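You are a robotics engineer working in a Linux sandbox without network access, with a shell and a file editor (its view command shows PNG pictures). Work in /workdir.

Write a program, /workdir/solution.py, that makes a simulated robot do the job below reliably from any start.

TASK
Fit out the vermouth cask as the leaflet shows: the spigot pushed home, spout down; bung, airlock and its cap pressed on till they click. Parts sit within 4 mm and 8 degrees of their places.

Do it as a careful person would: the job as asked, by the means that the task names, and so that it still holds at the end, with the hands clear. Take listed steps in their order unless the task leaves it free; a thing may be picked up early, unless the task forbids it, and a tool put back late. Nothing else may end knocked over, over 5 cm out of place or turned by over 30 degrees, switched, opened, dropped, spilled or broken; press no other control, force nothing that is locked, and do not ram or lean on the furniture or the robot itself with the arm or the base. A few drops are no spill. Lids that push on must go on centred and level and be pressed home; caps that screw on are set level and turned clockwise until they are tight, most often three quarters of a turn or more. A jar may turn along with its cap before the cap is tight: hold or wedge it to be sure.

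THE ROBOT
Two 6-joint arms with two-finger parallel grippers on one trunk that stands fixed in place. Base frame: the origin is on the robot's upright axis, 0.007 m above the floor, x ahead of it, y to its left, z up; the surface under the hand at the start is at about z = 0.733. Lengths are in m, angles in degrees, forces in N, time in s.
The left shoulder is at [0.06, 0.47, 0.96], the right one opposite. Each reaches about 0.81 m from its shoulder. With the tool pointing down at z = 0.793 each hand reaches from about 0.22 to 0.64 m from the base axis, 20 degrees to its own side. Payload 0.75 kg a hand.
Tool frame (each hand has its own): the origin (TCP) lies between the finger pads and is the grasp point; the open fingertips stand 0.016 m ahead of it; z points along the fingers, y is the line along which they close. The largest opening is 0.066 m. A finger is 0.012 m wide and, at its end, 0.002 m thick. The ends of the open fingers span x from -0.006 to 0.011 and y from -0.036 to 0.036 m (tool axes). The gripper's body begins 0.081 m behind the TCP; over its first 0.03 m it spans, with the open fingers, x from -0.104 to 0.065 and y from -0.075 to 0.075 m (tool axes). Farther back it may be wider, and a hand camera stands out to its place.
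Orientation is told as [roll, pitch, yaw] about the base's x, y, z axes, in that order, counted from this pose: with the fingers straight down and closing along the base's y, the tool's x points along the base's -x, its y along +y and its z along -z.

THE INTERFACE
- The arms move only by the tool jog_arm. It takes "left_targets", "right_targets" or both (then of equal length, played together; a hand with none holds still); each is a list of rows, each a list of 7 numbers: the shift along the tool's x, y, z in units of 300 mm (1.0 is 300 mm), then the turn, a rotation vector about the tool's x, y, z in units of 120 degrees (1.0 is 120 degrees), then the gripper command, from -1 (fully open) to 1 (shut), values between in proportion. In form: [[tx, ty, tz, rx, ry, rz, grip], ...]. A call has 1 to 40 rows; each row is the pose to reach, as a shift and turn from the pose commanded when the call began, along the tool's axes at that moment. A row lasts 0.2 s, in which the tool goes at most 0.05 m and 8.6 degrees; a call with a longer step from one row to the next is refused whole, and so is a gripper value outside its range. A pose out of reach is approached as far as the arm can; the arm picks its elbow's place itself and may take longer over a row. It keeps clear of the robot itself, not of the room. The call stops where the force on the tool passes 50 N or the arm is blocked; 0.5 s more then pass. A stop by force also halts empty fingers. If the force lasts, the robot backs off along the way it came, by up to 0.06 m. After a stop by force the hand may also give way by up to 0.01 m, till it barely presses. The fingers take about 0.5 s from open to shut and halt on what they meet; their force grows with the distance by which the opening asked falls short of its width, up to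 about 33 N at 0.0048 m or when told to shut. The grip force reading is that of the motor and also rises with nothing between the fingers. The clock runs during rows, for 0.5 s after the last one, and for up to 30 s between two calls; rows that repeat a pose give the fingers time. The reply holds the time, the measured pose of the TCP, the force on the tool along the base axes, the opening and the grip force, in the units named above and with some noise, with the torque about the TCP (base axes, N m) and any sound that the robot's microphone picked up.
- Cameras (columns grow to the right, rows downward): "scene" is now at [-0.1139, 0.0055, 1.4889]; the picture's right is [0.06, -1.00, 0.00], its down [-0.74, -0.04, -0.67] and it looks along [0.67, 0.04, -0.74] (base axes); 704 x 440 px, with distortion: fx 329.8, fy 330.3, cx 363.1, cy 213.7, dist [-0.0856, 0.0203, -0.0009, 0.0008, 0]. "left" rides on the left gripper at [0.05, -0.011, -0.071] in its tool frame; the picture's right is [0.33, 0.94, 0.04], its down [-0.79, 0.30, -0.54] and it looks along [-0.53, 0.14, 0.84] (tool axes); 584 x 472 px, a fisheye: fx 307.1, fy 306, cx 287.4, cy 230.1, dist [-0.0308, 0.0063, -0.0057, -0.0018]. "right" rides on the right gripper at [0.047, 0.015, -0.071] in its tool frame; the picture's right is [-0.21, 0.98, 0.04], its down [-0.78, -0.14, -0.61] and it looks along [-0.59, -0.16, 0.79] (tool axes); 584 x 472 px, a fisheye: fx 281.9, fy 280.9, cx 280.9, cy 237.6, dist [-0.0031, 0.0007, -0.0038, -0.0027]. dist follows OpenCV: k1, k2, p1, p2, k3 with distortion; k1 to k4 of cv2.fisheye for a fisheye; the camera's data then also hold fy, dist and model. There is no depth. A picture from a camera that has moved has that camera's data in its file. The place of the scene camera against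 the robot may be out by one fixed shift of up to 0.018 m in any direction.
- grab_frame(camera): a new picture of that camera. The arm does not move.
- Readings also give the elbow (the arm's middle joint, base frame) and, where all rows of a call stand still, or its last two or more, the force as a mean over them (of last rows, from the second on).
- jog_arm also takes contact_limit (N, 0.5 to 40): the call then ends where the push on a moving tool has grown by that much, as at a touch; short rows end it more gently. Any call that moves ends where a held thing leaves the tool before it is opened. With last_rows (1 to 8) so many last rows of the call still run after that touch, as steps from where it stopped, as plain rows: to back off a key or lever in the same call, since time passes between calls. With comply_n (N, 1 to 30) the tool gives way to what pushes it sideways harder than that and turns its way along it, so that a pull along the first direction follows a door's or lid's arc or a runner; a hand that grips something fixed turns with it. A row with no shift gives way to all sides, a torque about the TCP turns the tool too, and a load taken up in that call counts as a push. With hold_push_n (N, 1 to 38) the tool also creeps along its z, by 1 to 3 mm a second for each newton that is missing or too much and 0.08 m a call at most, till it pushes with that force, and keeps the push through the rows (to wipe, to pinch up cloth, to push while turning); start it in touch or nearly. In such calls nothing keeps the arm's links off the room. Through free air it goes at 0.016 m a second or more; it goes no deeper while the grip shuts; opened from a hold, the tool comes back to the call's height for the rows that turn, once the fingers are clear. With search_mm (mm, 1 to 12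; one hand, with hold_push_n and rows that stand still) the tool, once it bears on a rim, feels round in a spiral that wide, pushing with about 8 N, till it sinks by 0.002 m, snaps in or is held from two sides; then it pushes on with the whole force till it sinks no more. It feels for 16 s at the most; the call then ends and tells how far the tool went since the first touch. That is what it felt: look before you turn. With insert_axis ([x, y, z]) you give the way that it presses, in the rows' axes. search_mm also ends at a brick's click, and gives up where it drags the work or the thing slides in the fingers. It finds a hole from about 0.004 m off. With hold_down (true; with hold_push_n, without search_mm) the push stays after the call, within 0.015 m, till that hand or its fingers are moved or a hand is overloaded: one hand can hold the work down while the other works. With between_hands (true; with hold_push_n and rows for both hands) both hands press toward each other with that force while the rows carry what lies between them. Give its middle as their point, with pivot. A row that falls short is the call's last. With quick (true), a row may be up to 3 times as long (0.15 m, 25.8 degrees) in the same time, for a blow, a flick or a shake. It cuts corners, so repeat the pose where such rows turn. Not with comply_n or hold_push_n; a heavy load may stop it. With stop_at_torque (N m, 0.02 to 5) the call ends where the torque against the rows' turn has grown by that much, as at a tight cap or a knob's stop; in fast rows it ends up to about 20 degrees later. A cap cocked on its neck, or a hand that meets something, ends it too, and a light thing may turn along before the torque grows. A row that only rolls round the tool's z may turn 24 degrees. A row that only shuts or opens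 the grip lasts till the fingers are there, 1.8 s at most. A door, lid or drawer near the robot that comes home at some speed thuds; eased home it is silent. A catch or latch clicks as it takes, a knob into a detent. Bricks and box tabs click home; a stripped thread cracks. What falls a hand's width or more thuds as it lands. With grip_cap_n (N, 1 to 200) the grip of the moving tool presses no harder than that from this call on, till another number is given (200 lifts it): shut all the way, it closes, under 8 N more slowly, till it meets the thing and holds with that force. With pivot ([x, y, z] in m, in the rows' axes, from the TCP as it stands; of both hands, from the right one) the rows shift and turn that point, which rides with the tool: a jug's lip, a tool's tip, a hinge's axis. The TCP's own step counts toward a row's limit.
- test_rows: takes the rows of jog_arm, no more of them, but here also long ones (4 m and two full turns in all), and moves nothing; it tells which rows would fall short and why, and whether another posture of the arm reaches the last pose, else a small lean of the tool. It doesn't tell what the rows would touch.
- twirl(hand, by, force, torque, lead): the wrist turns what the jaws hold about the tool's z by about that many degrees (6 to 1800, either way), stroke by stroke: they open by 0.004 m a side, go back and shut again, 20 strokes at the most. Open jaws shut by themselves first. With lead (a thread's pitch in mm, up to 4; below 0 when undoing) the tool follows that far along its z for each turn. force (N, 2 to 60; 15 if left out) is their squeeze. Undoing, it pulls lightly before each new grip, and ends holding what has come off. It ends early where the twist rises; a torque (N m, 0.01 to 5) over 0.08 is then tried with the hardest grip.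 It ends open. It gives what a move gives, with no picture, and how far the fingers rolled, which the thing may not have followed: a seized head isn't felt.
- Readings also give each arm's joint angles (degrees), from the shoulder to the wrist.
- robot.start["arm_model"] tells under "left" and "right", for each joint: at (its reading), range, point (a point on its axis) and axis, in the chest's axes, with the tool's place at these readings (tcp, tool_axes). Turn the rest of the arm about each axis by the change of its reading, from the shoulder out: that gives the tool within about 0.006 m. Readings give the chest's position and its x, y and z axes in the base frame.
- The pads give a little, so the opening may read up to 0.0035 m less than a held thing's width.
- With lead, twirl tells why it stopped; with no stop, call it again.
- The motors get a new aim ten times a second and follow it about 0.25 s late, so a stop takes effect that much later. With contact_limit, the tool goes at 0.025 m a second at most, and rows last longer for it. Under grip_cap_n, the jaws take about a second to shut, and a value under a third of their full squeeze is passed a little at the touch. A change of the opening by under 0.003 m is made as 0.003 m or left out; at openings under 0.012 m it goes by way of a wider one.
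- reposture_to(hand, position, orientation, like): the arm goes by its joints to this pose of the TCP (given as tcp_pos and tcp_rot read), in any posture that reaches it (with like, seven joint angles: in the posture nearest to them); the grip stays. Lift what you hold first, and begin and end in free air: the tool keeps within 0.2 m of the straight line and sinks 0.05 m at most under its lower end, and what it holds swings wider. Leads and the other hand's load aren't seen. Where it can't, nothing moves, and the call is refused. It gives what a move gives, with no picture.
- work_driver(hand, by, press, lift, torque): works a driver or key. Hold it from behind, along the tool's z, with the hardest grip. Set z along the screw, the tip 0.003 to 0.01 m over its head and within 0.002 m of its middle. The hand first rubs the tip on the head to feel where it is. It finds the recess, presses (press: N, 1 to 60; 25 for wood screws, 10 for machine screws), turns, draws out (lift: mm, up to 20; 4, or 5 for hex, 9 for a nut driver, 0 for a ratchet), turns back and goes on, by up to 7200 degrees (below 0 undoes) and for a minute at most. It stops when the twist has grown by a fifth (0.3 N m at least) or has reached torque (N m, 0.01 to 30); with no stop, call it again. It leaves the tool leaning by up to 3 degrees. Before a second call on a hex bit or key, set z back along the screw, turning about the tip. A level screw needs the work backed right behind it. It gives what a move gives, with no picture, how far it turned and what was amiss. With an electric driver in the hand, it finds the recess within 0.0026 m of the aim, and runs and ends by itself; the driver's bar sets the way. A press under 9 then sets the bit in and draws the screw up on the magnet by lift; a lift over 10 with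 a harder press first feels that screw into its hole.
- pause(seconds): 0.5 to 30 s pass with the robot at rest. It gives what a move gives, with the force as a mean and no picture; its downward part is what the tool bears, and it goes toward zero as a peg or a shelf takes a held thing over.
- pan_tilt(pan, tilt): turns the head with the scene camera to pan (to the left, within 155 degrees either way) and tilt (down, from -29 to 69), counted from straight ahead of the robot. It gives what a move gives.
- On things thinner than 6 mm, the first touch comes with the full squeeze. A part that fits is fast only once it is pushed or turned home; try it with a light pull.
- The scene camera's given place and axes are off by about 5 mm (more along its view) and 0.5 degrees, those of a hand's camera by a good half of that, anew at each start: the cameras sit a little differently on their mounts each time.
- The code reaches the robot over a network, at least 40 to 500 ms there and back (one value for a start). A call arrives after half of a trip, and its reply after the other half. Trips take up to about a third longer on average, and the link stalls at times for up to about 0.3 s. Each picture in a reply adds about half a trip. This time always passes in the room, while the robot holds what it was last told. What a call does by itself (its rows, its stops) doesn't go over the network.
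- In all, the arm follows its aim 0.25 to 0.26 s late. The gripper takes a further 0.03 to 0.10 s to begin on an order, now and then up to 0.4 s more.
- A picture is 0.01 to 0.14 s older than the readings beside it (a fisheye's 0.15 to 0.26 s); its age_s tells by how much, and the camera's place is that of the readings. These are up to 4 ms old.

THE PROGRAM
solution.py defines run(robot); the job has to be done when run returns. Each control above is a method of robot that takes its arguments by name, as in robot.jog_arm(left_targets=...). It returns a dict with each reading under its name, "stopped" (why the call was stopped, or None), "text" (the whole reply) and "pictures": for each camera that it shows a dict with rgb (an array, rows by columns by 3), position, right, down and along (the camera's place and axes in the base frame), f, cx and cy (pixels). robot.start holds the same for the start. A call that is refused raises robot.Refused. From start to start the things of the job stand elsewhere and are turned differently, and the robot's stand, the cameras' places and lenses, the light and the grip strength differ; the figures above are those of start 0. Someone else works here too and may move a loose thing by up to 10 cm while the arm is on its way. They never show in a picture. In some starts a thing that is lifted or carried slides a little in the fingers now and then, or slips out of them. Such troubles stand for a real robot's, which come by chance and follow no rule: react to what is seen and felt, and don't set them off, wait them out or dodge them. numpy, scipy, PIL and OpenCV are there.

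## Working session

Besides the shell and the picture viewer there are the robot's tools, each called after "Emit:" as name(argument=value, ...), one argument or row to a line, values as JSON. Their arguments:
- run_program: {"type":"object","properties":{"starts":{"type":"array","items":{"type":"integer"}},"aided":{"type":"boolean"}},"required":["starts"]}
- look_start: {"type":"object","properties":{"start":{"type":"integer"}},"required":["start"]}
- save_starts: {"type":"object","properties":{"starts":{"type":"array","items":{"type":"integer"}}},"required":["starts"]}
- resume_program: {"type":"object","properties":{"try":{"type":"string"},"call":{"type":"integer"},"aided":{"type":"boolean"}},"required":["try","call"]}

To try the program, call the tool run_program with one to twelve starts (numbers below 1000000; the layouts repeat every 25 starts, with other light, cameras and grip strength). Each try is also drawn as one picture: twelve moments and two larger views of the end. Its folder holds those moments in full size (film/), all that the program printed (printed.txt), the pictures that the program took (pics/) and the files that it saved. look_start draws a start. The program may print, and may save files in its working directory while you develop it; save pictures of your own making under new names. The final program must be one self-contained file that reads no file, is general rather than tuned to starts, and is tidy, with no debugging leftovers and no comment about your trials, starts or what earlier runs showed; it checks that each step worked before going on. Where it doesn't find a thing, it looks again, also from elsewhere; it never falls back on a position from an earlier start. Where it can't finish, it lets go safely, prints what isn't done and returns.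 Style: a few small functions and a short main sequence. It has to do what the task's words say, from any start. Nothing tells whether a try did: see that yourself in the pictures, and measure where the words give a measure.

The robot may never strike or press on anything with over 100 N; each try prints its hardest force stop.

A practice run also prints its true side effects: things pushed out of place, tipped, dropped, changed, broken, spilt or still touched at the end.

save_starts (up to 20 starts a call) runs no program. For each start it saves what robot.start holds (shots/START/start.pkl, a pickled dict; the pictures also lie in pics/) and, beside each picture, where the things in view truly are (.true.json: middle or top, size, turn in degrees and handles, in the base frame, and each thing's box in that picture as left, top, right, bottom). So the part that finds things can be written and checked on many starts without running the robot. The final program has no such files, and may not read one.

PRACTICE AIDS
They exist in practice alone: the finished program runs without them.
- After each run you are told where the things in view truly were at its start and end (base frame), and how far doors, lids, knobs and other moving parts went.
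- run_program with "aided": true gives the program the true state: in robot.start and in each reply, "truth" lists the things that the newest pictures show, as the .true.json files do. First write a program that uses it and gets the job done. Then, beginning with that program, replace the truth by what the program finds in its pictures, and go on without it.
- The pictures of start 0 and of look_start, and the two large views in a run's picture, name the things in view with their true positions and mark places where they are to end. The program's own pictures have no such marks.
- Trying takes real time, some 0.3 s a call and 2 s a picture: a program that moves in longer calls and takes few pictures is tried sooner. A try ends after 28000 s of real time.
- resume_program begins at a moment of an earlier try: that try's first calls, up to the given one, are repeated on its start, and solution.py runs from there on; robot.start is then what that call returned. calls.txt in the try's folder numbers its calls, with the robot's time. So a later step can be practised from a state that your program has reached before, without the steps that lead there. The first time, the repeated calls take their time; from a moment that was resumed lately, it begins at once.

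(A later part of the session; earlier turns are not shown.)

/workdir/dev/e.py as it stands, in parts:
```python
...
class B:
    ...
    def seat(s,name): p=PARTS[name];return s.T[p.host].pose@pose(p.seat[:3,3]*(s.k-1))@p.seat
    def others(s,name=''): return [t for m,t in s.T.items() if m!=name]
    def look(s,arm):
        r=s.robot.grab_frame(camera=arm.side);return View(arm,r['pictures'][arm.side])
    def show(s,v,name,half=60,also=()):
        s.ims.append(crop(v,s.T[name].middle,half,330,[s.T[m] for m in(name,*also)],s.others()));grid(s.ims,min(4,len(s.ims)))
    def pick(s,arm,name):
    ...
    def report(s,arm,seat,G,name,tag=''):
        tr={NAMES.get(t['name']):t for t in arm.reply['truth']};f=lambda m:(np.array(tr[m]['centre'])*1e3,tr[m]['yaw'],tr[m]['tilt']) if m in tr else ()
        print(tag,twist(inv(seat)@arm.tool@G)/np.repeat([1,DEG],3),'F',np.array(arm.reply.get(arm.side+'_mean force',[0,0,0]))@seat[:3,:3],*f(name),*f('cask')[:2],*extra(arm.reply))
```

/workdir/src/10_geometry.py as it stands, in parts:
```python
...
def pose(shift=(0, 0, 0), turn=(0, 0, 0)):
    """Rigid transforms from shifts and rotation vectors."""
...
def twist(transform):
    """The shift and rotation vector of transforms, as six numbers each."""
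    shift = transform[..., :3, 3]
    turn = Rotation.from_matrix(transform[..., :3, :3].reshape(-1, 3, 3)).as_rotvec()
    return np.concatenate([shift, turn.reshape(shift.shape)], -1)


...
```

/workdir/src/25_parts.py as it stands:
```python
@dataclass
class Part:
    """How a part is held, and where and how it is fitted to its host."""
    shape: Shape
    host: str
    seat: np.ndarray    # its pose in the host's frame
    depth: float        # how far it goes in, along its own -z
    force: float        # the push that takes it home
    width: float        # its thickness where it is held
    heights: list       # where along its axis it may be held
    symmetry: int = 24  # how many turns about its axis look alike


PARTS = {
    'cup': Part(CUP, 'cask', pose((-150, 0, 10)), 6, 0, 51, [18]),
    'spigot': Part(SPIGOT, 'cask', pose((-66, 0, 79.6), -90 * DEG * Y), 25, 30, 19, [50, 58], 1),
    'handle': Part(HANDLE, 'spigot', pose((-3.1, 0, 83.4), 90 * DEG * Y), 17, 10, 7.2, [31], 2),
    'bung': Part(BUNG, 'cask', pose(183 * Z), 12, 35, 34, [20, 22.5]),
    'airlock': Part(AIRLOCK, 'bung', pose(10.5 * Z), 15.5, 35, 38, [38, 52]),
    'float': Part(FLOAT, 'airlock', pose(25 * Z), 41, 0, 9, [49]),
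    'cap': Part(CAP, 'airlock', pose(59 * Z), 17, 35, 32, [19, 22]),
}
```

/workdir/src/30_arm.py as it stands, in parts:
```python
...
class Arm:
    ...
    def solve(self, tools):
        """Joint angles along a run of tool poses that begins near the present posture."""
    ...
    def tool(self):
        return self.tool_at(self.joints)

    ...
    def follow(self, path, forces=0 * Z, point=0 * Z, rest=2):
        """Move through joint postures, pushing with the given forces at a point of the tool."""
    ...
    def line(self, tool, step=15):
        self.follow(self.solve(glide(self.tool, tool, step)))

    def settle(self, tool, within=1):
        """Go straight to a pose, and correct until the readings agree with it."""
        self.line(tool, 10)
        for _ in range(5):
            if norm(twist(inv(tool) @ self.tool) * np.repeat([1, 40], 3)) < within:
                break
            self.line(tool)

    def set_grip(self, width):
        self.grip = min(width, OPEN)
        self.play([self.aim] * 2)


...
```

```bash
cd /workdir; cat src/30_arm.py src/40_vision.py
```

```text
# -------------------------------------------------------------------------------- arms

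JOINT_AXES = np.array([Z, Y, Y, Z, Y, Z])
LINKS = np.array([0 * Z, 0 * Z, 59.55 * X + 300 * Z, 300 * Z, 0 * Z, 199.7 * Z])
JOINT_RANGE = np.array([[-172, -100, 22, -172, -101, -172], [172, 66, 174, 172, 122, 172]]) * DEG
STIFFNESS = np.array([43, 265, 227, 78, 50, 10.4]) * 1e3
WEIGHTS = [(1, (40, 0, 204), 8), (2, (0, 0, 188), 7), (5, (-10, 0, -130), 9)]
FINGERS_DOWN = spin(Y, np.pi)
OPEN = 66
FINGER = np.r_[box((-2, 7.5), (0, 2), [16.5]), box((-20, 22.5), [4], [-32]), box((-20, 21), [27.5], [-37]),
               box((-23, 29), (5, 26.5), [-70])]
FINGERS = {side: Shape(FINGER * [1, side, 1]) for side in (1, -1)}


def chain(base, joints):
    """The frame after each joint; the last one is the tool's."""
    frames = [base]
    for index, (link, axis) in enumerate(zip(LINKS, JOINT_AXES)):
        frames.append(frames[-1] @ pose(link, joints[..., index, None] * axis))
    return frames[1:]


class Arm:
    """One arm, in its true joint angles: the readings plus the calibrated offsets."""

    def __init__(self, robot, side):
        self.robot, self.side = robot, side
        self.sign = 1 if side == 'left' else -1
        self.shoulder = np.array([60, 470 * self.sign, 960.])
        self.errors, self.heading, self.grip = np.zeros((3, 6)), np.zeros(6), OPEN
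        self.read(robot.start)
        self.stated_mount = inv(self.stated) @ camera_pose(robot.start['pictures'][side])
        self.reset_aim(self.joints)

    def tool_at(self, joints):
        return chain(self.base, joints)[-1]

    def stated_at(self, readings):
        return chain(pose(self.shoulder), readings)[-1]

    def postures(self, tool):
        """Both elbow-up joint solutions for tool poses; NaN where out of reach."""
        upper, lower, hand = norm(LINKS[[2, 3, 5]], axis=1)
        crank = np.arctan2(LINKS[2, 0], LINKS[2, 2])
        tool = inv(self.base) @ tool
        x, y, z = np.moveaxis(apply(tool, -hand * Z), -1, 0)
        cosine = (x * x + y * y + z * z - upper ** 2 - lower ** 2) / (2 * upper * lower)
        bend, waist = np.arccos(np.clip(cosine, -1, 1)), np.arctan2(y, x)
        lean = np.arctan2(np.hypot(x, y), z) - np.arctan2(lower * np.sin(bend), upper + lower * cosine)
        wrist = spin(Y, -lean - bend) @ spin(Z, -waist) @ tool
        both = np.array([np.stack([waist, lean - crank, bend + crank,
                                   np.arctan2(flip * wrist[..., 1, 2], flip * wrist[..., 0, 2]),
                                   flip * np.arccos(np.clip(wrist[..., 2, 2], -1, 1)),
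                                   np.arctan2(flip * wrist[..., 2, 1], -flip * wrist[..., 2, 0])], -1)
                         for flip in (1, -1)])
        return np.where(np.abs(cosine)[..., None] < 1, both, np.nan)

    def solve(self, tools):
        """Joint angles along a run of tool poses that begins near the present posture."""
        path = [self.joints]
        for options in np.swapaxes(self.postures(np.asarray(tools)), 0, 1):
            if np.isnan(options).any():
                raise Setback('the way is out of reach')
            path.append(options[norm(options - path[-1], axis=1).argmin()])
        return np.array(path[1:])

    def torques(self, joints, link, point, force):
        """The joint torques of a force that acts at a point of a link."""
        frames = np.array(chain(self.base, joints))
        axes = np.einsum('nij,nj->ni', frames[:, :3, :3], JOINT_AXES)
        levers = apply(frames[link], point) - frames[:, :3, 3]
        return np.cross(axes, levers) @ force * (np.arange(6) <= link)

    def lag(self, joints):
        """How far the aim must lead each joint against weight and friction."""
        load = sum(self.torques(joints, link, point, -weight * Z) for link, point, weight in WEIGHTS) / 1e3
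        friction = np.array([.15, .48, .35, .15, .2, .15]) + np.array([0, .08, 0, 0, 0, 0]) * np.abs(load)
        sag = np.array([0, .22, 0, 0, 0, 0]) + np.array([0, .14, .1, .7, .5, 0]) * load
        return (self.heading * friction - sag) * DEG

    @property
    def joints(self):
        return self.reading + self.offset

    @property
    def tool(self):
        return self.tool_at(self.joints)

    @property
    def mount(self):
        return self.stated_mount @ nudge(self.errors[2])

    @property
    def base(self):
        return pose(self.shoulder) @ nudge(self.errors[0])

    @property
    def offset(self):
        return self.errors[1]

    def read(self, reply):
        turn = Rotation.from_euler('xyz', reply[self.side + '_tcp_rot'], degrees=True).as_rotvec()
        self.stated = pose(np.array(reply[self.side + '_tcp_pos']) * 1e3, turn) @ FINGERS_DOWN
        angles = np.array(reply[self.side + '_joint angles']) * DEG
        angles[::2] *= -self.sign
        self.reading = self.sharpen(np.delete(angles, 2), self.stated)
        self.width = reply[self.side + '_gripper_width'] * 1e3
        self.reply = reply

    def sharpen(self, joints, tool):
        """Refine rounded joint readings by the finer reading of the tool's pose."""
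        here, scale = inv(self.stated_at(joints)), np.repeat([1, 1 / DEG], 3)
        slope = twist(here @ self.stated_at(joints + 1e-5 * np.eye(6))) * scale * 1e5
        return joints + np.linalg.solve(slope @ slope.T + np.eye(6) / DEG ** 2, slope @ (twist(here @ tool) * scale))

    def reset_aim(self, joints):
        """Go to a posture by an absolute command, so that the commanded pose is known."""
        self.aim = joints - self.offset
        tool, like = self.stated_at(self.aim), np.insert(self.aim, 2, 0) / DEG
        like[::2] *= -self.sign
        turn = Rotation.from_matrix((tool @ FINGERS_DOWN)[:3, :3]).as_euler('xyz', degrees=True)
        self.read(self.robot.reposture_to(hand=self.side, position=(tool[:3, 3] / 1e3).tolist(),
                                          orientation=turn.tolist(), like=like.tolist()))

    def follow(self, path, forces=0 * Z, point=0 * Z, rest=2):
        """Move through joint postures, pushing with the given forces at a point of the tool."""
        aims, last = [self.aim], self.joints
        for joints, force in zip(path, np.broadcast_to(forces, (len(path), 3))):
            push = self.torques(joints, 5, point, force) / STIFFNESS
            self.heading = np.clip(self.heading + (joints - last) / (.15 * DEG), -1, 1)
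            aims += self.steps(aims[-1], joints - self.offset + self.lag(joints) + push)
            last = joints
        self.play(aims[1:] + aims[-1:] * rest)

    def steps(self, start, end):
        """Aims from start to end, close enough together to be rows."""
        for count in range(1, 200):
            aims = np.linspace(start, end, count + 1)
            tools = self.stated_at(aims)
            way = twist(inv(tools[:-1]) @ tools[1:])
            if norm(way[:, :3], axis=1).max() < 40 and norm(way[:, 3:], axis=1).max() < 8 * DEG \
                    and np.abs(end - start).max() < 10 * DEG * count:
                return list(aims[1:])

    def play(self, aims):
        for first in range(0, len(aims), 21):
            batch = np.array(aims[first:first + 21])
            rows = twist(inv(self.stated_at(self.aim)) @ self.stated_at(batch)) / np.repeat([300, 120 * DEG], 3)
            rows = np.c_[rows, np.full(len(rows), 1 - 2 * self.grip / OPEN)]
            self.read(self.robot.jog_arm(**{self.side + '_targets': rows.tolist()}))
            self.aim = batch[-1]
            if self.reply['stopped']:
                self.aim = self.reading
                raise Setback(f'the {self.side} arm was stopped: {self.reply["stopped"]}')

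    def line(self, tool, step=15):
        self.follow(self.solve(glide(self.tool, tool, step)))

    def settle(self, tool, within=1):
        """Go straight to a pose, and correct until the readings agree with it."""
        self.line(tool, 10)
        for _ in range(5):
            if norm(twist(inv(tool) @ self.tool) * np.repeat([1, 40], 3)) < within:
                break
            self.line(tool)

    def set_grip(self, width):
        self.grip = min(width, OPEN)
        self.play([self.aim] * 2)


def camera_pose(picture):
    axes = np.array([picture['right'], picture['down'], picture['along']]).T
    return pose(np.array(picture['position']) * 1e3, Rotation.from_matrix(axes).as_rotvec())


# ------------------------------------------------------------------------------ vision

class View:
    """A picture from a hand camera."""

    def __init__(self, arm, picture):
        self.arm, self.picture, self.stated = arm, picture, camera_pose(picture)
        self.reading, self.width = arm.reading, arm.width
        self.locate()

    def camera_for(self, errors):
        """Where the camera was, given errors of the arm's base, its joints and the camera's mount."""
        base, joints, mount = np.moveaxis(errors, -2, 0)
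        tool = chain(pose(self.arm.shoulder) @ nudge(base), self.reading + joints)[-1]
        return tool @ inv(self.arm.stated_at(self.reading)) @ self.stated @ nudge(mount)

    def locate(self):
        """Work out from the arm's calibration where the camera and the fingers were."""
        self.camera = self.camera_for(self.arm.errors)
        self.eye, self.tool = self.camera[:3, 3], self.camera @ inv(self.arm.mount)
        self.screens = [Thing('finger', shape, self.tool @ pose(side * self.width / 2 * Y))
                        for side, shape in FINGERS.items()]

    def bend(self, angles):
        return np.polyval([*self.picture['dist'][::-1], 1], np.minimum(angles ** 2, 1.7))

    def project(self, points):
        x, y, z = np.moveaxis(apply(inv(self.camera), points), -1, 0)
        off_axis, lens = np.hypot(x, y) + 1e-9, self.picture
        angles = np.arctan2(off_axis, z)
        stretch = angles * self.bend(angles) / off_axis
        return np.stack([lens['cx'] + lens['f'] * stretch * x, lens['cy'] + lens['fy'] * stretch * y], -1)

    def rays(self, pixels):
        """Directions, in the camera's axes, in which pixels look."""
        lens = self.picture
        flat = (pixels - [lens['cx'], lens['cy']]) / [lens['f'], lens['fy']]
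        angles = bent = norm(flat, axis=1, keepdims=True)
        for _ in range(10):
            angles = bent / self.bend(angles)
        return np.c_[np.sin(angles) * unit(flat), np.cos(angles)]

    def sees(self, points, screens=(), margin=1.5):
        """Which points are in the picture, and behind neither the fingers nor the screens."""
        half = np.array(self.picture['rgb'].shape[1::-1]) / 2
        spread = np.abs(self.project(points) - half)
        seen = (spread < half - 4).all(1) & (norm(spread, axis=1) < .82 * norm(half))
        for thing in (*self.screens, *screens):
            seen[seen] = ~thing.hides(self.eye, points[seen], margin)
        return seen


def sample(image, pixels):
    """Values of an image at a two-dimensional array of pixels."""
    return cv2.remap(image, pixels.astype(np.float32), None, cv2.INTER_LINEAR, borderMode=cv2.BORDER_REPLICATE)


SCAN = np.arange(-16, 17)
ROUGH, FINE = [(1.2, 8), (.9, 5)], [(.5, 3), (0, 2)]


def scan_edges(thing, view, screens, axes, grain=0):
    """Contrast across the thing's expected edges, and how these move with its pose and scale."""
    points, along = thing.outline(view.eye)
    seen = view.sees(points, screens)
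    if seen.sum() < 8:
        return np.zeros((0, len(SCAN))), np.zeros((0, 7))
    points, along = points[seen], along[seen]
    pixels = view.project(points)
    slope = (view.project(points[:, None] + .1 * np.eye(3)) - pixels[:, None]) * 10
    stride = max(1, grain * view.picture['f'] / norm(points - view.eye, axis=1).mean())
    tangent = stride * unit(np.einsum('ni,nij->nj', along, slope))
    normal = tangent[:, ::-1] * [1, -1]
    line = pixels[:, None] + SCAN[:, None] * normal[:, None]
    image = cv2.GaussianBlur(view.picture['rgb'], (0, 0), .5 * stride - .4).astype(np.float32)
    strip = np.array([sample(image, line + aside * tangent[:, None]) for aside in (-1.5, 0, 1.5)])
    across = norm(np.gradient(strip.mean(0), axis=1), axis=2)
    aslant = norm(strip[2] - strip[0], axis=2) / 3
    contrast = across ** 3 / (across ** 2 + (2 * aslant) ** 2 + 1e-3) / (3 + .03 * strip.mean((0, 2, 3))[:, None])
    push, lever = np.einsum('nij,nj->ni', slope, normal) / stride ** 2, points - axes[:3, 3]
    return contrast, np.c_[push @ axes[:3, :3], np.cross(lever, push) @ axes[:3, :3], ((points - thing.pose[:3, 3]) * push).sum(1)]


def pick_edges(contrast, expected, window):
    """Place (in pixels) and weight of the likeliest edge on each scan line."""
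    before, here, after = contrast[:, :-2], contrast[:, 1:-1], contrast[:, 2:]
    places = SCAN[1:-1] + np.clip((after - before) / (4 * here - 2 * (before + after) + 1e-6), -.5, .5)
    likely = here ** 2 / (1 + here ** 2) * (here >= np.maximum(before, after))
    likely = likely / (1 + ((places.T - expected).T / window) ** 2) ** 2
    best = np.arange(len(here)), (likely * here ** .25).argmax(1)
    return places[best], likely[best]


def fit(thing, views, screens, freedom, axes=None, passes=ROUGH + FINE):
    """Move a thing onto the edges in the views; returns the share of its outline that is met.

    freedom is how far it may be off: shifts and turns (degrees) in the given axes, then scale."""
    axes = pose(thing.pose[:3, 3]) if axes is None else axes
    doubt = np.resize([*freedom, 0], 7) * [1, 1, 1, DEG, DEG, DEG, 1] + 1e-7
    screens, total = [other for other in screens if other.name != thing.name], np.zeros(7)
    for grain, window in passes:
        contrast, slope = map(np.concatenate, zip(*[scan_edges(thing, view, screens, axes, grain) for view in views]))
        if len(contrast) < 20:
            return 0
        step = np.zeros(7)
        for _ in range(4):
            places, weights = pick_edges(contrast, slope @ step, window)
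            weighted = slope.T * weights / (3 * window ** 2)
            step = np.linalg.solve(weighted @ slope + np.diag(doubt ** -2), weighted @ places - total / doubt ** 2)
        total += step
        thing.pose = axes @ nudge(step[:6]) @ inv(axes) @ thing.pose
        thing.scale *= 1 + step[6]
    return weights.mean()
```

```bash
cd /workdir; cat src/45_calibration.py src/60_planning.py
```

```text
# ------------------------------------------------------------------------- calibration

ARM_DOUBT = np.repeat([3, .3 * DEG, .5 * DEG, 3 * DEG, 3, .4 * DEG], 3)


def landmarks(view):
    """Pixels, camera rays and descriptors of the picture's distinctive spots."""
    grey = cv2.cvtColor(view.picture['rgb'], cv2.COLOR_RGB2GRAY)
    spots, marks = cv2.SIFT_create(1500, contrastThreshold=.02).detectAndCompute(grey, None)
    pixels = np.array([spot.pt for spot in spots]) - .25
    return pixels, view.rays(pixels), np.sqrt(marks / marks.sum(1, keepdims=True))


def pair_up(views, spots, tolerance):
    """Indices of the spots that two views have in common."""
    alike = spots[0][2] @ spots[1][2].T
    second, best = np.partition(alike, -2, axis=1)[:, -2:].T
    partner = alike.argmax(1)
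    ours, theirs = spots[0][1], spots[1][1][partner]
    plane = unit(np.cross(views[1].eye - views[0].eye, ours @ views[0].camera[:3, :3].T))
    good = np.flatnonzero((best >= alike.max(0)[partner]) & (1 - best < np.minimum(.1, .6 * (1 - second)))
                          & (np.abs((plane @ views[1].camera[:3, :3] * theirs).sum(1)) < tolerance)
                          & (norm(spots[0][0] - spots[1][0][partner], axis=1) > 12))
    if len(good) >= 10:
        flat = [rays[good, :2] / rays[good, 2:] for rays in (ours, theirs)]
        good = good[np.flatnonzero(cv2.findEssentialMat(*flat, np.eye(3), cv2.RANSAC, .99, .004)[1])]
    return np.c_[good, partner[good]] if len(good) >= 10 else np.zeros((0, 2), int)


def track(views, tolerance):
    """Sightings of the spots that several views share: view number, spot number and ray."""
    spots = [landmarks(view) for view in views]
    starts = np.cumsum([0] + [len(found[0]) for found in spots])
    links = np.concatenate([pair_up((views[a], views[b]), (spots[a], spots[b]), tolerance) + starts[[a, b]]
                            for a, b in combinations(range(len(views)), 2)])
    graph = sparse.coo_matrix((np.ones(len(links)), links.T), shape=(starts[-1],) * 2)
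    labels = sparse.csgraph.connected_components(graph, directed=False)[1]
    kept = np.bincount(labels)[labels] >= 3
    return (np.repeat(np.arange(len(views)), np.diff(starts))[kept], np.unique(labels[kept], return_inverse=True)[1],
            np.concatenate([found[1] for found in spots])[kept])


def blocks(matrices, columns):
    return sparse.bsr_matrix((matrices, columns, np.arange(len(columns) + 1))).tocsr()


def sighting_equations(views, sightings, slopes, window):
    """Normal equations, in the arms' errors, for making the rays to each spot meet."""
    seer, spot, rays = sightings
    cameras = np.array([view.camera for view in views])[seer]
    eyes, rays = cameras[:, :3, 3], np.einsum('nij,nj->ni', cameras[:, :3, :3], rays)
    across = np.eye(3) - rays[:, :, None] * rays[:, None]
    weights, ranges = np.ones(len(rays)), np.full(len(rays), 1500.)
    for _ in range(4):
        pull = (across + 1e-6 * np.eye(3)) * ((weights / ranges) ** 2)[:, None, None]
        firmness, moment = np.zeros((spot.max() + 1, 3, 3)), np.zeros((spot.max() + 1, 3, 1))
        np.add.at(firmness, spot, pull)
        np.add.at(moment, spot, pull @ (eyes + rays * ranges[:, None])[..., None])
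        ways = np.linalg.solve(firmness, moment)[spot, :, 0] - eyes
        ranges = norm(ways, axis=1)
        misses = norm(unit(ways) - rays, axis=1)
        used, weights = weights, 1 / (1 + (misses / window) ** 2) / .0015
    lean = (np.eye(3) - unit(ways)[:, :, None] * unit(ways)[:, None]) * (used / ranges)[:, None, None]
    by_camera = np.concatenate([-lean, lean @ skew(eyes) + skew(rays) * used[:, None, None]], 2)
    by_error = (by_camera @ slopes[seer]).reshape(3 * len(rays), -1)
    by_error = np.c_[by_error, ((rays - unit(ways)) * used[:, None]).ravel()]
    firmness = np.tile(1e-9 * np.eye(3), (spot.max() + 1, 1, 1))
    np.add.at(firmness, spot, lean @ lean)
    shared = blocks(lean, spot).T @ by_error
    return by_error.T @ by_error - shared.T @ (blocks(inv(firmness), np.arange(len(firmness))) @ shared)


def calibrate(arms, views, windows, cask=None):
    """Find the arms' errors from spots in the room and, if it is known, from the cask's edges."""
    sightings, count = track(views, 2 * windows[0]), len(ARM_DOUBT)
    for window in windows:
        slopes = np.zeros((len(views), 6, 2 * count + 7))
        for view, slope in zip(views, slopes):
            varied = view.camera_for(view.arm.errors + 1e-6 * np.eye(count).reshape(count, -1, 6))
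            slope[:, arms.index(view.arm) * count + np.arange(count)] = twist(varied @ inv(view.camera)).T * 1e6
        system = sighting_equations(views, sightings, slopes, window)
        for view, slope in zip(views if cask else (), slopes):
            contrast, by_cask = scan_edges(cask, view, (), np.eye(4))
            places, weights = pick_edges(contrast, 0, 600 * window)
            rows = np.c_[-by_cask[:, :6] @ slope[:, :-7], by_cask, places]
            system += rows.T * weights @ rows / 2
        errors = np.r_[arms[0].errors.ravel(), arms[1].errors.ravel(), np.zeros(7)]
        trust = np.r_[ARM_DOUBT, ARM_DOUBT, 50, 50, 50, 1e-7, 1e-7, .1, .1] ** -2
        step = np.linalg.solve(system[:-1, :-1] + np.diag(trust), system[:-1, -1] - trust * errors)
        for arm, change in zip(arms, step[:-7].reshape(2, -1, 6)):
            arm.errors += change
        for view in views:
            view.locate()
        if cask:
            cask.pose, cask.scale = nudge(step[-7:-1]) @ cask.pose, cask.scale * (1 + step[-1])


# ---------------------------------------------------------------------------- planning

FINGER_BALLS = np.concatenate([np.linspace(tip, base, 9) for tip, base in [
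    ((-.5, 1, 15.5, 1), (-17, 10, -33, 7)), ((6, 1, 15.5, 1), (21, 10, -33, 7)), ((2.5, 1, 15.5, 1), (2, 17, -35, 13))]]
    + [box((-9, 14), [16], (-45, -62), [15])])
HAND_BALLS = np.r_[box((-10, 8), range(-57, 58, 19), [-86], [22]), box((-85, -58, -30), (-8, 8), [-112], [23]),
                   box([0], [0], (-130, -165, -200), [40])]
FOREARM_BALLS = box([0], [0], range(0, 300, 45), [45])
PLATFORM = Thing('platform', Shape(box((-300, 178), (-620, 620), (0, 838))), np.eye(4))
AZIMUTHS, PITCHES = np.arange(0, 360, 15) * DEG, np.arange(-130, 131, 10) * DEG
BACK_OFF, LIFT, PLAY = 45, 35, 16
PINCH = np.array([2.7, 0, 10.5])


def balls(arm, joints, width):
    """Centres and radii of balls that cover the hand and the forearm."""
    frames, finger = chain(arm.base, joints), FINGER_BALLS + [0, width / 2, 0, 0]
    hand = np.r_[finger, finger * [1, -1, 1, 1], HAND_BALLS, [[*apply(arm.mount, -7 * Z), 16]]]
    return (np.concatenate([apply(frames[5], hand[:, :3]), apply(frames[2], FOREARM_BALLS[:, :3])], -2),
            np.r_[hand[:, 3], FOREARM_BALLS[:, 3]])


def clearance(arm, joints, width, things, load=None):
    """For each posture, the least gap between the things and the arm with its load."""
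    centres, radii = balls(arm, joints, min(width, OPEN))
    if load is not None:
        centres = np.concatenate([centres, apply(arm.tool_at(joints), load)], -2)
        radii = np.r_[radii, np.zeros(len(load))]
    return np.min([(thing.distance(centres, 70) - radii).min(-1) for thing in things], axis=0)


def rate(arm, tools, widths, things):
    """Cost and postures of short runs of tool poses (stations x runs), with a width per station."""
    options = arm.postures(np.array(tools))
    margins = np.minimum(options - JOINT_RANGE[0], JOINT_RANGE[1] - options)
    strain = np.exp(-np.abs(margins) / (8 * DEG)).sum(3) + 2 * np.exp(-(options[..., 4] / (14 * DEG)) ** 2)
    swing = np.ptp(options, axis=1).max(2)
    costs = np.where((margins > 0).all((1, 3)) & (swing < 1), strain.max(1) + swing ** 2, np.inf)
    postures = np.where((costs[0] <= costs[1])[:, None], *options)
    costs = costs.min(0)
    for joints, width in zip(postures, widths):
        fine = np.isfinite(costs)
        if fine.any():
            gaps = clearance(arm, joints[fine], width, things)
            costs[fine] += np.where(gaps > .5, 3 / (np.abs(gaps) + .5), np.inf)
    return costs, postures


def route(arm, goal, things, load):
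    """A clear way through joint space: straight if it can be, else bowed as little as needed."""
    start, share = arm.joints, np.linspace(0, 1, int(np.abs(goal - arm.joints).max() / (5 * DEG)) + 5)[:, None]
    bows = np.random.default_rng(0).normal([0, -1, -.5, 0, 0, 0], [.5, .6, 1, 1, 1, 1], (150, 6))
    ends = clearance(arm, np.array([start, goal]), arm.width, things, load)
    for bow in bows * np.linspace(0, 1, len(bows))[:, None] ** .5 * 30 * DEG:
        path = start + (goal - start) * (1 - np.cos(np.pi * share)) / 2 + bow * np.sin(np.pi * share)
        places = arm.tool_at(path)[:, :3, 3]
        needed = np.minimum(18, (ends - 3 + .1 * norm(places[:, None] - places[[0, -1]], axis=2)).min(1))
        inside = (path > JOINT_RANGE[0] - 2 * DEG).all() and (path < JOINT_RANGE[1] + 2 * DEG).all()
        if inside and (clearance(arm, path, arm.width, things, load) > needed).all():
            return path[1:]
    raise Setback(f'no clear way for the {arm.side} arm')


def grasps(thing):
    """Tool poses in a part's frame that pinch it across its axis, and what speaks against each."""
    part = PARTS[thing.name]
    tools = np.array([pose(height * thing.scale * Z, azimuth * Z) @ spin(Y, PITCHES)
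                      for azimuth, height in product(AZIMUTHS, part.heights)]).reshape(-1, 4, 4)
    tools = tools @ FINGERS_DOWN @ pose(-PINCH)
    finger = FINGER_BALLS + [0, part.width * thing.scale / 2, 0, 0]
    hand = np.r_[finger, finger * [1, -1, 1, 1], HAND_BALLS]
    gaps = (thing.distance(apply(thing.pose @ tools, hand[:, :3])) - hand[:, 3]).min(1)
    return tools, np.where(gaps > -.5, 0, np.inf)


@dataclass
class Stop:
    """The best way for one arm to hold a part at one place, for each grasp that differs."""
    place: np.ndarray
    costs: np.ndarray
    tools: np.ndarray
    backed_off: np.ndarray
    lifted: np.ndarray


def rate_stop(arm, thing, family, place, way, things):
    """Rate the grasps on a part at a place which it leaves or nears along way."""
    part, (tools, costs) = PARTS[thing.name], family
    held, width = place @ tools, part.width * thing.scale
    tilt = np.arccos(np.clip(-held[:, 2, 2], -1, 1))
    costs = np.where(tilt < 95 * DEG, costs, np.inf) + tilt ** 2 + np.maximum(0, -held[:, 2, 0])
    fine, postures = np.isfinite(costs), np.zeros((4, len(tools), 6))
    stations = [held[fine], held[fine], held[fine] @ pose(-BACK_OFF * Z), pose(way) @ held[fine]]
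    extra, postures[:, fine] = rate(arm, stations, [width + PLAY, width, width + PLAY, width], things)
    costs[fine] += extra
    count = len(tools) // part.symmetry
    best = costs.reshape(-1, count).argmin(0) * count + np.arange(count)
    return Stop(place, costs[best], tools[best], *postures[2:, best])
```

```bash
cd /workdir; cat dev/x.py dev/e.py solution.py dev/c4.py
```

```text
# dev helpers on top of src/*.py
import os;os.environ["OPENBLAS_NUM_THREADS"]="1"
import glob,pickle,sys,os,time
for _f in sorted(glob.glob('/workdir/src/*.py')): exec(compile(open(_f).read(),_f,'exec'))
np.set_printoptions(precision=1,suppress=True,linewidth=200)
LAY=pickle.load(open('/workdir/dev/layouts.pkl','rb'))
def lay_k(n):
    T=LAY[n%25]['truth'];return sum(T['vermouth cask']['size'])*1e3/(278+144+196)
def lay_cask(t,k):
    return pose([t['centre'][0]*1e3,t['centre'][1]*1e3,t['foot_top_z'][0]*1e3],(t['yaw']+90)*DEG*Z)@pose(46*k*X)
def lay_arms(robot,n):
    A=[Arm(robot,s) for s in('left','right')];L=LAY[n%25]
    for a,x in zip(A,(L['x'][:12],L['x'][36:48])):
        a.errors=np.array([np.zeros(6),x[:6],np.r_[x[6:9]*1e3,x[9:]]])
    return A
def extra(r): return [l for l in r['text'].split('\n') if not l.startswith(('left','right','chest','head','t:'))]

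from plot import grid,panel
def old_views(d,calibrated=True):
    V=pickle.load(open('/workdir/'+d+'/V.pkl','rb'));A={};out=[]
    for v in V:
        s=v['side']
        if s not in A:
            a=A[s]=Arm.__new__(Arm);a.side=s;a.sign=1 if s=='left' else -1;a.shoulder=np.array([60,470*a.sign,960.]);x=(v['x'][:12] if s=='left' else v['x'][36:48])*calibrated
            a.errors=np.array([np.zeros(6),x[:6],np.r_[x[6:9]*1e3,x[9:]]]);a.stated_mount=v['M'].copy();a.stated_mount[:3,3]*=1e3;a.held=None;a.grip=66
        a=A[s];a.reading=v['q'];a.width=v['w']*1e3;w=View(a,v['pic']);w.tag=v['tag'];w.truth={t['name']:t for t in v['truth'] or []};w.other=v.get('other');out.append(w)
    return out
def crop(view,c,half,n=300,things=(),screens=(),gamma=.75,dots=True):
    z=unit(c-view.eye);x=unit(np.cross(z,Z+1e-3*X));y=np.cross(z,x);g=np.linspace(-half,half,n)
    im=cv2.remap(view.picture['rgb'],view.project(c+g[None,:,None]*x+g[:,None,None]*y).astype(np.float32),None,cv2.INTER_CUBIC)[...,::-1]
    im=(255*(im/255.)**gamma).astype(np.uint8).copy()
    for t in things:
        P,_=t.outline(view.eye)
        if t.name!='finger': P=P[view.sees(P,[s for s in screens if s.name!=t.name])]
        r=P-view.eye;r=r[r@z>0];r=r/(r@z)[:,None]*norm(c-view.eye)
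        for u,v in (np.c_[r@x,r@y]+half)/(2*half)*(n-1):
            if 0<=u<n-1 and 0<=v<n-1: im[int(v):int(v)+2,int(u):int(u)+2]=(0,255,0)
    return im
NAMES={'vermouth cask':'cask','wooden spigot':'spigot','spigot handle':'handle','copper drip cup':'cup','airlock float':'float','bored bung':'bung','airlock body':'airlock','airlock cap':'cap','fittings block':'block','tap rest':'rest','leaflet':'leaflet'}
def shape_of(n): return globals()[n.upper()]
def lay_world(n):
    E,k,P=pickle.load(open('/workdir/dev/truths.pkl','rb'))[n%25];T={m:Thing(m,shape_of(m),p,k) for m,p in P.items() if m!='leaflet'}
    a,b,c=np.array(LAY[n%25]['truth']['leaflet']['size'])*1e3
    T['leaflet']=Thing('leaflet',Shape(np.r_[box((-a/2,a/2),(-b/2,b/2),(0,8)),box((-a/2,a/2),(b/2-45,b/2),[c])]),P['leaflet'])
    T['table']=Thing('table',Shape(box((0,1e3),(-1e3,1e3),(-50,0))),pose(T['cask'].pose[2,3]*Z));T['platform']=PLATFORM
    return E,T
def lay_views(n):
    V=old_views(LAY[n]['dir']);E,T=lay_world(n);V[0].arm.errors,V[8].arm.errors=E
    for v in V:v.locate()
    return V,T
# experiment helpers (true poses)
from x import *
QUIET=1
class B:
    def __init__(s,robot,n,done=()):
        s.robot=robot
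        for side in('left','right'): robot.start['pictures'].update(robot.grab_frame(camera=side)['pictures'])
        s.arms=[Arm(robot,side) for side in('left','right')];E,s.T=lay_world(n);s.k=s.T['cask'].scale;s.views=[];s.ims=[]
        for a,e in zip(s.arms,E): a.errors=e
        for m in done: s.T[m].pose=s.seat(m)
    def seat(s,name): p=PARTS[name];return s.T[p.host].pose@pose(p.seat[:3,3]*(s.k-1))@p.seat
    def others(s,name=''): return [t for m,t in s.T.items() if m!=name]
    def look(s,arm):
        r=s.robot.grab_frame(camera=arm.side);return View(arm,r['pictures'][arm.side])
    def show(s,v,name,half=60,also=()):
        s.ims.append(crop(v,s.T[name].middle,half,330,[s.T[m] for m in(name,*also)],s.others()));grid(s.ims,min(4,len(s.ims)))
    def pick(s,arm,name):
        t=s.T[name];p=PARTS[name];seat=s.seat(name);fam=grasps(t)
        a=rate_stop(arm,t,fam,t.pose,LIFT*Z,s.others(name));b=rate_stop(arm,t,fam,seat,seat[:3,2]*(p.depth+15),s.others(name));i=(a.costs+b.costs).argmin()
        print=(lambda *a:0) if QUIET else __builtins__["print"];arm.set_grip(OPEN);arm.follow(route(arm,a.backed_off[i],s.others(),None),rest=3);v=s.look(arm);m=t.middle;print('fit',fit(t,[v],s.others(),(5,5,1.5,0,0,5),pose(m)),t.middle-m);s.show(v,name)
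        arm.set_grip(p.width*s.k+PLAY);arm.settle(t.pose@a.tools[i]);arm.set_grip(0);G=inv(arm.tool)@t.pose;print('w',arm.width)
        arm.line(pose(LIFT*Z)@arm.tool);v=s.look(arm);t.pose=P=v.tool@G;print('held',fit(t,[v],[],(2,1,2,1,3,1),v.tool@pose(PINCH)),twist(inv(P)@t.pose)/np.repeat([1,DEG],3));s.show(v,name);G=inv(v.tool)@t.pose
        arm.follow(route(arm,b.lifted[i],s.others(name),apply(G,t.shape.corners[::3]*s.k)),rest=3);v=s.look(arm);t.pose=P=v.tool@G
        print('held',fit(t,[v],[],(1,1,1,1,2,1),v.tool@pose(PINCH),FINE),twist(inv(P)@t.pose)/np.repeat([1,DEG],3));G=inv(v.tool)@t.pose
        c=s.T['cask'];P=c.pose;print('cask',fit(c,[v],s.others(),(3,3,2,.2,.2,1)),twist(inv(P)@c.pose)/np.repeat([1,DEG],3))
        for m in list(PARTS)[:list(PARTS).index(name)]:
            if c.distance(s.T[m].middle[None],200)[0]<100 and s.T[m].pose[2,3]>c.pose[2,3]+6: s.T[m].pose=s.seat(m)
        s.show(v,name,100,['cask'])
        return s.seat(name)@b.tools[i]@inv(a.tools[i]),G
    def report(s,arm,seat,G,name,tag=''):
        tr={NAMES.get(t['name']):t for t in arm.reply['truth']};f=lambda m:(np.array(tr[m]['centre'])*1e3,tr[m]['yaw'],tr[m]['tilt']) if m in tr else ()
        print(tag,twist(inv(seat)@arm.tool@G)/np.repeat([1,DEG],3),'F',np.array(arm.reply.get(arm.side+'_mean force',[0,0,0]))@seat[:3,:3],*f(name),*f('cask')[:2],*extra(arm.reply))
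import sys;sys.path.insert(0,'/workdir/dev')
from e import *
def run(robot):
    b=B(robot,113);L,R=b.arms;sg=np.sign(b.T['spigot'].pose[2,1]);PARTS['spigot'].seat=PARTS['spigot'].seat@spin(Z,sg*-60*DEG)
    seat,G=b.pick(L,'spigot');at=lambda h,a=0:seat@pose(h*Z,a*sg*DEG*Z)@inv(G);t=b.T['spigot']
    L.settle(at(31),.7);L.line(at(4),2);L.line(at(4,20),5)
    L.set_grip(34);b.report(L,seat,G,'spigot','open');L.line(at(4,-20),10)
    v=b.look(L);t.pose=seat@pose(4*Z,20*sg*DEG*Z);seat=seat@spin(Z,60*sg*DEG);print(fit(t,[v],[],(1,1,3,2,2,10),t.pose),twist(inv(seat)@t.pose)/np.repeat([1,DEG],3));b.show(v,'spigot',60,['cask'])
    L.set_grip(0);v=b.look(L);print(fit(t,[v],[],(1,1,3,2,2,10),t.pose),twist(inv(seat)@t.pose)/np.repeat([1,DEG],3));G=inv(v.tool)@t.pose
    L.line(at(20,-40),3);L.line(at(20),5)
    L.line(at(2),2);b.report(L,seat,G,'spigot',2);q=L.joints.copy()
    c=b.T['cask'];p=c.place([-176,-50,10]);az=np.arctan2(*(p-R.shoulder)[1::-1]);T=pose(p,az*Z)@spin(Y,-72*DEG)@FINGERS_DOWN@pose([-2.7,0,-16.5]);R.set_grip(10)
    R.follow(route(R,min(R.postures(pose(40*Z)@T),key=norm),b.others(),None));R.line(T,5);qr=R.solve([T])[0];tip=np.array([2.7,0,16.5]);d=seat[:3,2]
    R.follow([qr]*4,np.outer([5,10,14,18],-Z),tip);b.report(L,seat,G,'spigot','braced');print(R.reply['right_mean force'],(R.joints-qr)/DEG,qr/DEG)
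    for F in(5,10,15,20,24):
        R.follow([qr],-18*Z+F*.5*d,tip);L.follow([q],-F*d,G[:3,3]);b.report(L,seat,G,'spigot',F)
    for F in(16,8,0): L.follow([q],-F*d,G[:3,3]);R.follow([qr],-18*Z+F*.5*d,tip)
    for h in(2,6,12,0): L.line(at(h),2);b.report(L,seat,G,'spigot',h)
    L.set_grip(36);b.report(L,seat,G,'spigot','open');L.read(robot.pause(seconds=3));b.report(L,seat,G,'spigot','wait');L.set_grip(0)
    for h in(6,12): L.line(at(h),2);b.report(L,seat,G,'spigot',h)
from x import *
for n in sorted(LAY):
    if n==5: continue
    V,T=lay_views(n);arms=[V[0].arm,V[8].arm];msg='%2d'%n;t0=time.time()
    for name,part in PARTS.items():
        t=T.pop(name);k=t.scale;seat=T[part.host].pose@pose(part.seat[:3,3]*(k-1))@part.seat;fam=grasps(t);msg+=' |'+name[:3]
        for arm in arms:
            a=rate_stop(arm,t,fam,t.pose,LIFT*Z,list(T.values()));b=rate_stop(arm,t,fam,seat,seat[:3,2]*(part.depth+15),list(T.values()));c=a.costs+b.costs
            if np.isfinite(c.min()): msg+=' %s%3.0f/%2d'%(arm.side[0],c.min(),np.arccos(-(seat@b.tools[c.argmin()])[2,2]*.99999)/DEG)
            else: msg+=' %s  %s%s  '%(arm.side[0],'-p'[int(np.isfinite(a.costs.min()))],'-g'[int(np.isfinite(b.costs.min()))])
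        t.pose=seat;T[name]=t
    print(msg,'%.0fs'%(time.time()-t0))
```

View /workdir/start0/pics/000_scene.png

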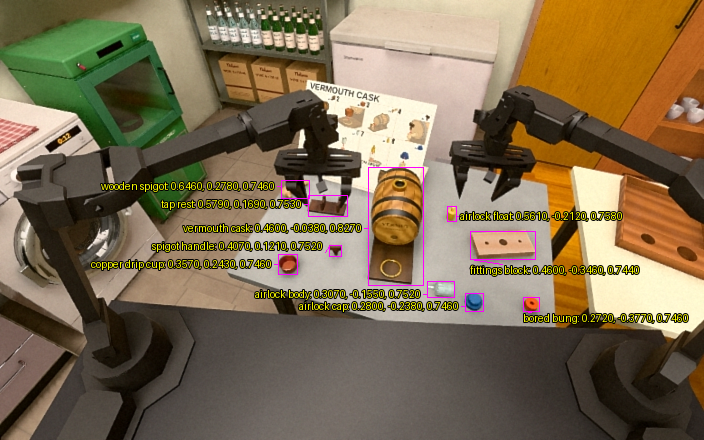

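```bash
cd /workdir; ls start0 start0/pics; cat start0/pics/000_scene.true.json 2>/dev/null | head -c 3000; cd dev; time python c4.py
```

```text
start0:
pics

start0/pics:
000_left.json
000_left.png
000_right.json
000_right.png
000_scene.json
000_scene.png
 0 |cup l  3/20 r  -g   |spi l  pg   r  -g   |han l  2/10 r  -g   |bun l  -g   r  3/20 |air l  pg   r  3/50 |flo l  -g   r  7/50 |cap l  -g   r  2/30 1s
 1 |cup l  -g   r  3/10 |spi l  pg   r  -g   |han l  2/ 0 r  -g   |bun l  4/20 r  3/30 |air l  -g   r  4/89 |flo l  -g   r  7/50 |cap l  3/30 r  -g   1s
 2 |cup l  pg   r  4/10 |spi l  6/75 r  -g   |han l  -g   r  2/10 |bun l  3/10 r  3/40 |air l  -g   r  3/70 |flo l  -g   r  6/50 |cap l  2/10 r  -g   1s
 3 |cup l  3/10 r  --   |spi l  6/75 r  -g   |han l  2/ 0 r  6/50 |bun l  -g   r  pg   |air l  pg   r  -g   |flo l  5/10 r 13/70 |cap l  3/40 r  pg   1s
 4 |cup l  pg   r  p-   |spi l  pg   r  -g   |han l  -g   r  -g   |bun l  -g   r  3/40 |air l  -g   r  4/50 |flo l  4/ 0 r  7/50 |cap l  2/20 r  -g   1s
 6 |cup l  3/10 r  3/10 |spi l  pg   r  -g   |han l  -g   r  2/20 |bun l  -g   r  3/40 |air l  -g   r  3/60 |flo l  -g   r  5/50 |cap l  2/10 r  -g   1s
 7 |cup l  4/ 0 r  --   |spi l  pg   r  -g   |han l  -g   r  3/20 |bun l  -g   r  3/40 |air l  -g   r  4/70 |flo l  -g   r  5/50 |cap l  3/30 r  3/40 1s
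 8 |cup l  2/10 r  -g   |spi l  pg   r  -g   |han l  3/10 r  4/40 |bun l  -g   r  pg   |air l  -g   r  pg   |flo l  3/ 0 r  p-   |cap l  -g   r  pg   1s
 9 |cup l  2/10 r  -g   |spi l  pg   r  -g   |han l  -g   r  3/40 |bun l  2/10 r  6/50 |air l  5/89 r  5/89 |flo l  4/10 r  7/60 |cap l  -g   r  pg   1s
10 |cup l  2/10 r  -g   |spi l  pg   r  -g   |han l  -g   r  2/30 |bun l  3/30 r  5/50 |air l  -g   r  4/80 |flo l  6/40 r  7/60 |cap l  -g   r  pg   1s
11 |cup l  2/10 r  -g   |spi l  pg   r  -g   |han l  5/40 r  2/20 |bun l  -g   r  4/50 |air l  -g   r  -g   |flo l  5/10 r  7/60 |cap l  -g   r  5/50 1s
12 |cup l  2/10 r  -g   |spi l  pg   r  -g   |han l  -g   r  2/ 0 |bun l  -g   r  3/30 |air l  -g   r  4/80 |flo l 12/60 r  5/50 |cap l  -g   r  3/40 1s
13 |cup l  2/10 r  -g   |spi l  pg   r  -g   |han l  -g   r  4/40 |bun l  3/20 r  pg   |air l  pg   r  4/70 |flo l  -g   r  -g   |cap l  2/10 r  pg   1s
14 |cup l  2/10 r  --   |spi l  pg   r  --   |han l  -g   r  p-   |bun l  -g   r  3/10 |air l  pg   r  5/80 |flo l  -g   r  7/40 |cap l  -g   r  2/20 1s
15 |cup l  2/10 r  -g   |spi l  pg   r  -g   |han l  2/10 r  -g   |bun l  -g   r  pg   |air l  4/80 r  5/80 |flo l  -g   r  p-   |cap l  3/30 r  pg   1s
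17 |cup l  2/10 r  -g   |spi l  pg   r  -g   |han l  -g   r  2/10 |bun l  -g   r  3/40 |air l  5/90 r  5/80 |flo l  -g   r  5/50 |cap l  -g   r  4/40 1s
18 |cup l  2/10 r  6/30 |spi l  pg   r  -g   |han l  -g   r  2/ 0 |bun l  -g   r  3/20 |air l  -g   r  3/60 |flo l  -g   r  5/30 |cap l  -g   r  2/30 1s
19 |cup l  3/10 r  -g   |spi l  pg   r  -g   |han l  -g   r  2/10 |bun l  -g   r  2/20 |air l  -g   r  4/89 |flo l  -g   r  5/30 |cap l  -g   r  2/30 1s
20 |cup l  -g   r  3/10 |spi l  5/75 r  -g   |han l  -g   r  2/10 |bun l  -g   r  3/30 |air l  5/90 r  4/70 |flo l  6/30 r  5/40 |cap l  2/20 r  -g   1s
21 |cup l  3/10 r  --   |spi l  pg   r  -g   |han l  -g   r  3/30 |bun l  2/10 r  4/50 |air l  pg   r  3/60 |flo l  7/50 r  7/60 |cap l  -g   r  -g   1s
22 |cup l  4/30 r  3/30 |spi l  pg   r  -g   |han l  -g   r  4/30 |bun l  -g   r  pg   |air l  pg   r  4/70 |flo l  5/30 r 11/70 |cap l  2/30 r  -g   1s
23 |cup l  -g   r  3/20 |spi l  pg   r  -g   |han l  -g   r  2/20 |bun l  6/50 r  4/40 |air l  -g   r  -g   |flo l  -g   r  7/50 |cap l  2/30 r  6/50 1s
24 |cup l  3/20 r  -g   |spi l  pg   r  -g   |han l  -g   r  2/10 |bun l  -g   r  pg   |air l  -g   r  3/60 |flo l  7/20 r  7/50 |cap l  -g   r  3/40 1s
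real	0m26.495s
user	0m25.920s
sys	0m0.532s
```

```bash
cd /workdir; cat > solution.py <<'E'
import sys;sys.path.insert(0,'/workdir/dev')
from e import *
def run(robot):
    b=B(robot,118);L,R=b.arms
    for name in('bung','airlock'):
        p=PARTS[name];seat,G=b.pick(R,name);at=lambda h:seat@pose(h*Z)@inv(G);t=b.T[name];d=seat[:3,2]
        R.settle(at(p.depth+5),.7);print(name,R.joints/DEG)
        for h in(p.depth-2,p.depth*.5,3,0): R.line(at(h),2);b.report(R,seat,G,name,h)
        q=R.solve([at(0)])[0]
        for F in(4,8,12,16,20,24,28):
            R.follow([q],-F*d,G[:3,3]);b.report(R,seat,G,name,'F%d'%F)
            if 'click' in R.reply['text']: print(R.reply['text']);print(R.reply.keys());break
        R.follow([q]);b.report(R,seat,G,name,'rel')
        R.set_grip(p.width*b.k+PLAY);R.line(R.tool@pose(-45*Z));b.report(R,seat,G,name,'off')
        t.pose=seat;v=b.look(R);print(fit(t,[v],b.others(),(2,2,3,2,2,0),seat),twist(inv(seat)@t.pose)/np.repeat([1,DEG],3));b.show(v,name)
E
```

```text
(no output)
```

Emit:
resume_program(
  try="011_start118",
  call=35,
  aided=true,
)

```text
start 118: the program crashed; ended at 117 s after 33 calls; force stops 1, the hardest at 50 N; side effects: vc bung is still touched; picture: runs/020_start118/film.png
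truly, at the start (base frame, m): vermouth cask middle [0.397, -0.001, 0.839], turned -105.0 degrees; wooden spigot middle [0.574, 0.152, 0.753], turned -113.0 degrees; spigot handle middle [0.323, -0.2, 0.76], turned 22.0 degrees; copper drip cup middle [0.304, 0.171, 0.753], turned 22.0 degrees; airlock float middle [0.424, -0.119, 0.765], turned -146.0 degrees; bored bung middle [0.197, -0.172, 0.753], turned 79.0 degrees; airlock body middle [0.374, -0.383, 0.759], turned 126.0 degrees; airlock cap middle [0.266, -0.296, 0.753], turned -159.0 degrees; fittings block middle [0.428, -0.254, 0.751], turned -136.0 degrees; tap rest middle [0.438, 0.254, 0.76], turned -147.0 degrees
truly, at the end (base frame, m): vermouth cask middle [0.397, -0.001, 0.839], turned -105.0 degrees; wooden spigot middle [0.574, 0.152, 0.753], turned -113.0 degrees; spigot handle middle [0.323, -0.2, 0.76], turned 22.0 degrees; copper drip cup middle [0.304, 0.171, 0.753], turned 22.0 degrees; airlock float middle [0.424, -0.119, 0.765], turned -146.0 degrees; bored bung middle [0.442, -0.013, 0.94], turned -89.0 degrees; airlock body middle [0.374, -0.383, 0.759], turned 126.0 degrees; airlock cap middle [0.266, -0.296, 0.753], turned -159.0 degrees; leaflet middle [0.703, 0.114, 0.882], turned -105.0 degrees; fittings block middle [0.428, -0.254, 0.751], turned -136.0 degrees; tap rest middle [0.438, 0.254, 0.76], turned -147.0 degrees
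bung [  54.9   41.1   45.4  -12.4   78.4 -140.4]
10 [-0.7  0.   9.6 -0.   0.2 -0.1] F [-28.7  19.8   4.9] [442. -12. 948.] -89.0 1 [397.  -1. 839.] -105.0
6.0 [-0.5  0.2  8.   0.1  0.3 -0.1] F [-27.8  18.5   6. ] [442. -12. 947.] -89.0 1 [397.  -1. 839.] -105.0
3 [-0.5  0.4  6.6  0.2  0.4 -0. ] F [-9.   5.8  5.3] [442. -13. 945.] -89.0 1 [397.  -1. 839.] -105.0
0 [-0.   0.9  2.6  0.3  0.1 -0. ] F [ 3.4 -3.5  6.9] [442. -13. 941.] -89.0 1 [397.  -1. 839.] -105.0
F4 [-0.1  0.6  1.4  0.2  0.1 -0. ] F [-16.    9.6  18.3] [442. -13. 940.] -89.0 0 [397.  -1. 839.] -105.0 heard: snap
F8 [ 0.2  0.6  1.5  0.3  0.2 -0.1] F [-19.1  12.8  21.3] [442. -13. 940.] -89.0 0 [397.  -1. 839.] -105.0
F12 [ 0.3  0.5  1.6  0.1  0.  -0.1] F [12.1 -9.   8.5] [442. -13. 940.] -89.0 0 [397.  -1. 839.] -105.0
F16 [ 0.3  0.6  1.5  0.1  0.1 -0.2] F [-9.7  7.3 20.1] [442. -13. 940.] -89.0 0 [397.  -1. 839.] -105.0
Traceback (most recent call last):
  File "solution.py", line 11, in run
    R.follow([q],-F*d,G[:3,3]);b.report(R,seat,G,name,'F%d'%F)
    ~~~~~~~~^^^^^^^^^^^^^^^^^^
  File "/workdir/src/30_arm.py", line 133, in follow
    self.play(aims[1:] + aims[-1:] * rest)
    ~~~~~~~~~^^^^^^^^^^^^^^^^^^^^^^^^^^^^^
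  File "/workdir/src/30_arm.py", line 154, in play
    raise Setback(f'the {self.side} arm was stopped: {self.reply["stopped"]}')
x.Setback: the right arm was stopped: stopped in row 3 (right hand): the force on the tool passed its limit at 50 N (the readings are from after the stop); the commanded pose is now the measured one
```

```bash
cd /workdir; sed -i "s/pose(183 \* Z), 12/pose(184.5 * Z), 10.5/" src/25_parts.py; cat > solution.py <<'E'
import sys;sys.path.insert(0,'/workdir/dev')
from e import *
def run(robot):
    b=B(robot,118);L,R=b.arms
    for name in('bung','airlock','float','cap'):
        p=PARTS[name];seat,G=b.pick(R,name);at=lambda h:seat@pose(h*Z)@inv(G);t=b.T[name];d=seat[:3,2]
        R.settle(at(p.depth+5),.7);print(name,R.joints/DEG)
        for h in(p.depth-2,p.depth*.5,3,0): R.line(at(h),2);b.report(R,seat,G,name,h)
        q=R.solve([at(0)])[0]
        for F in(4,8,12,16,20,24,28) if p.force else (3,):
            if 'heard' in R.reply['text']: break
            R.follow([q],-F*d,G[:3,3]);b.report(R,seat,G,name,'F%d'%F)
        R.follow([R.joints]);b.report(R,seat,G,name,'rel')
        R.set_grip(p.width*b.k+PLAY);R.line(R.tool@pose(-45*Z));b.report(R,seat,G,name,'off')
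        t.pose=seat;v=b.look(R);print(fit(t,[v],b.others(),(2,2,3,2,2,0),seat),twist(inv(seat)@t.pose)/np.repeat([1,DEG],3));b.show(v,name)
E
```

```text
(no output)
```

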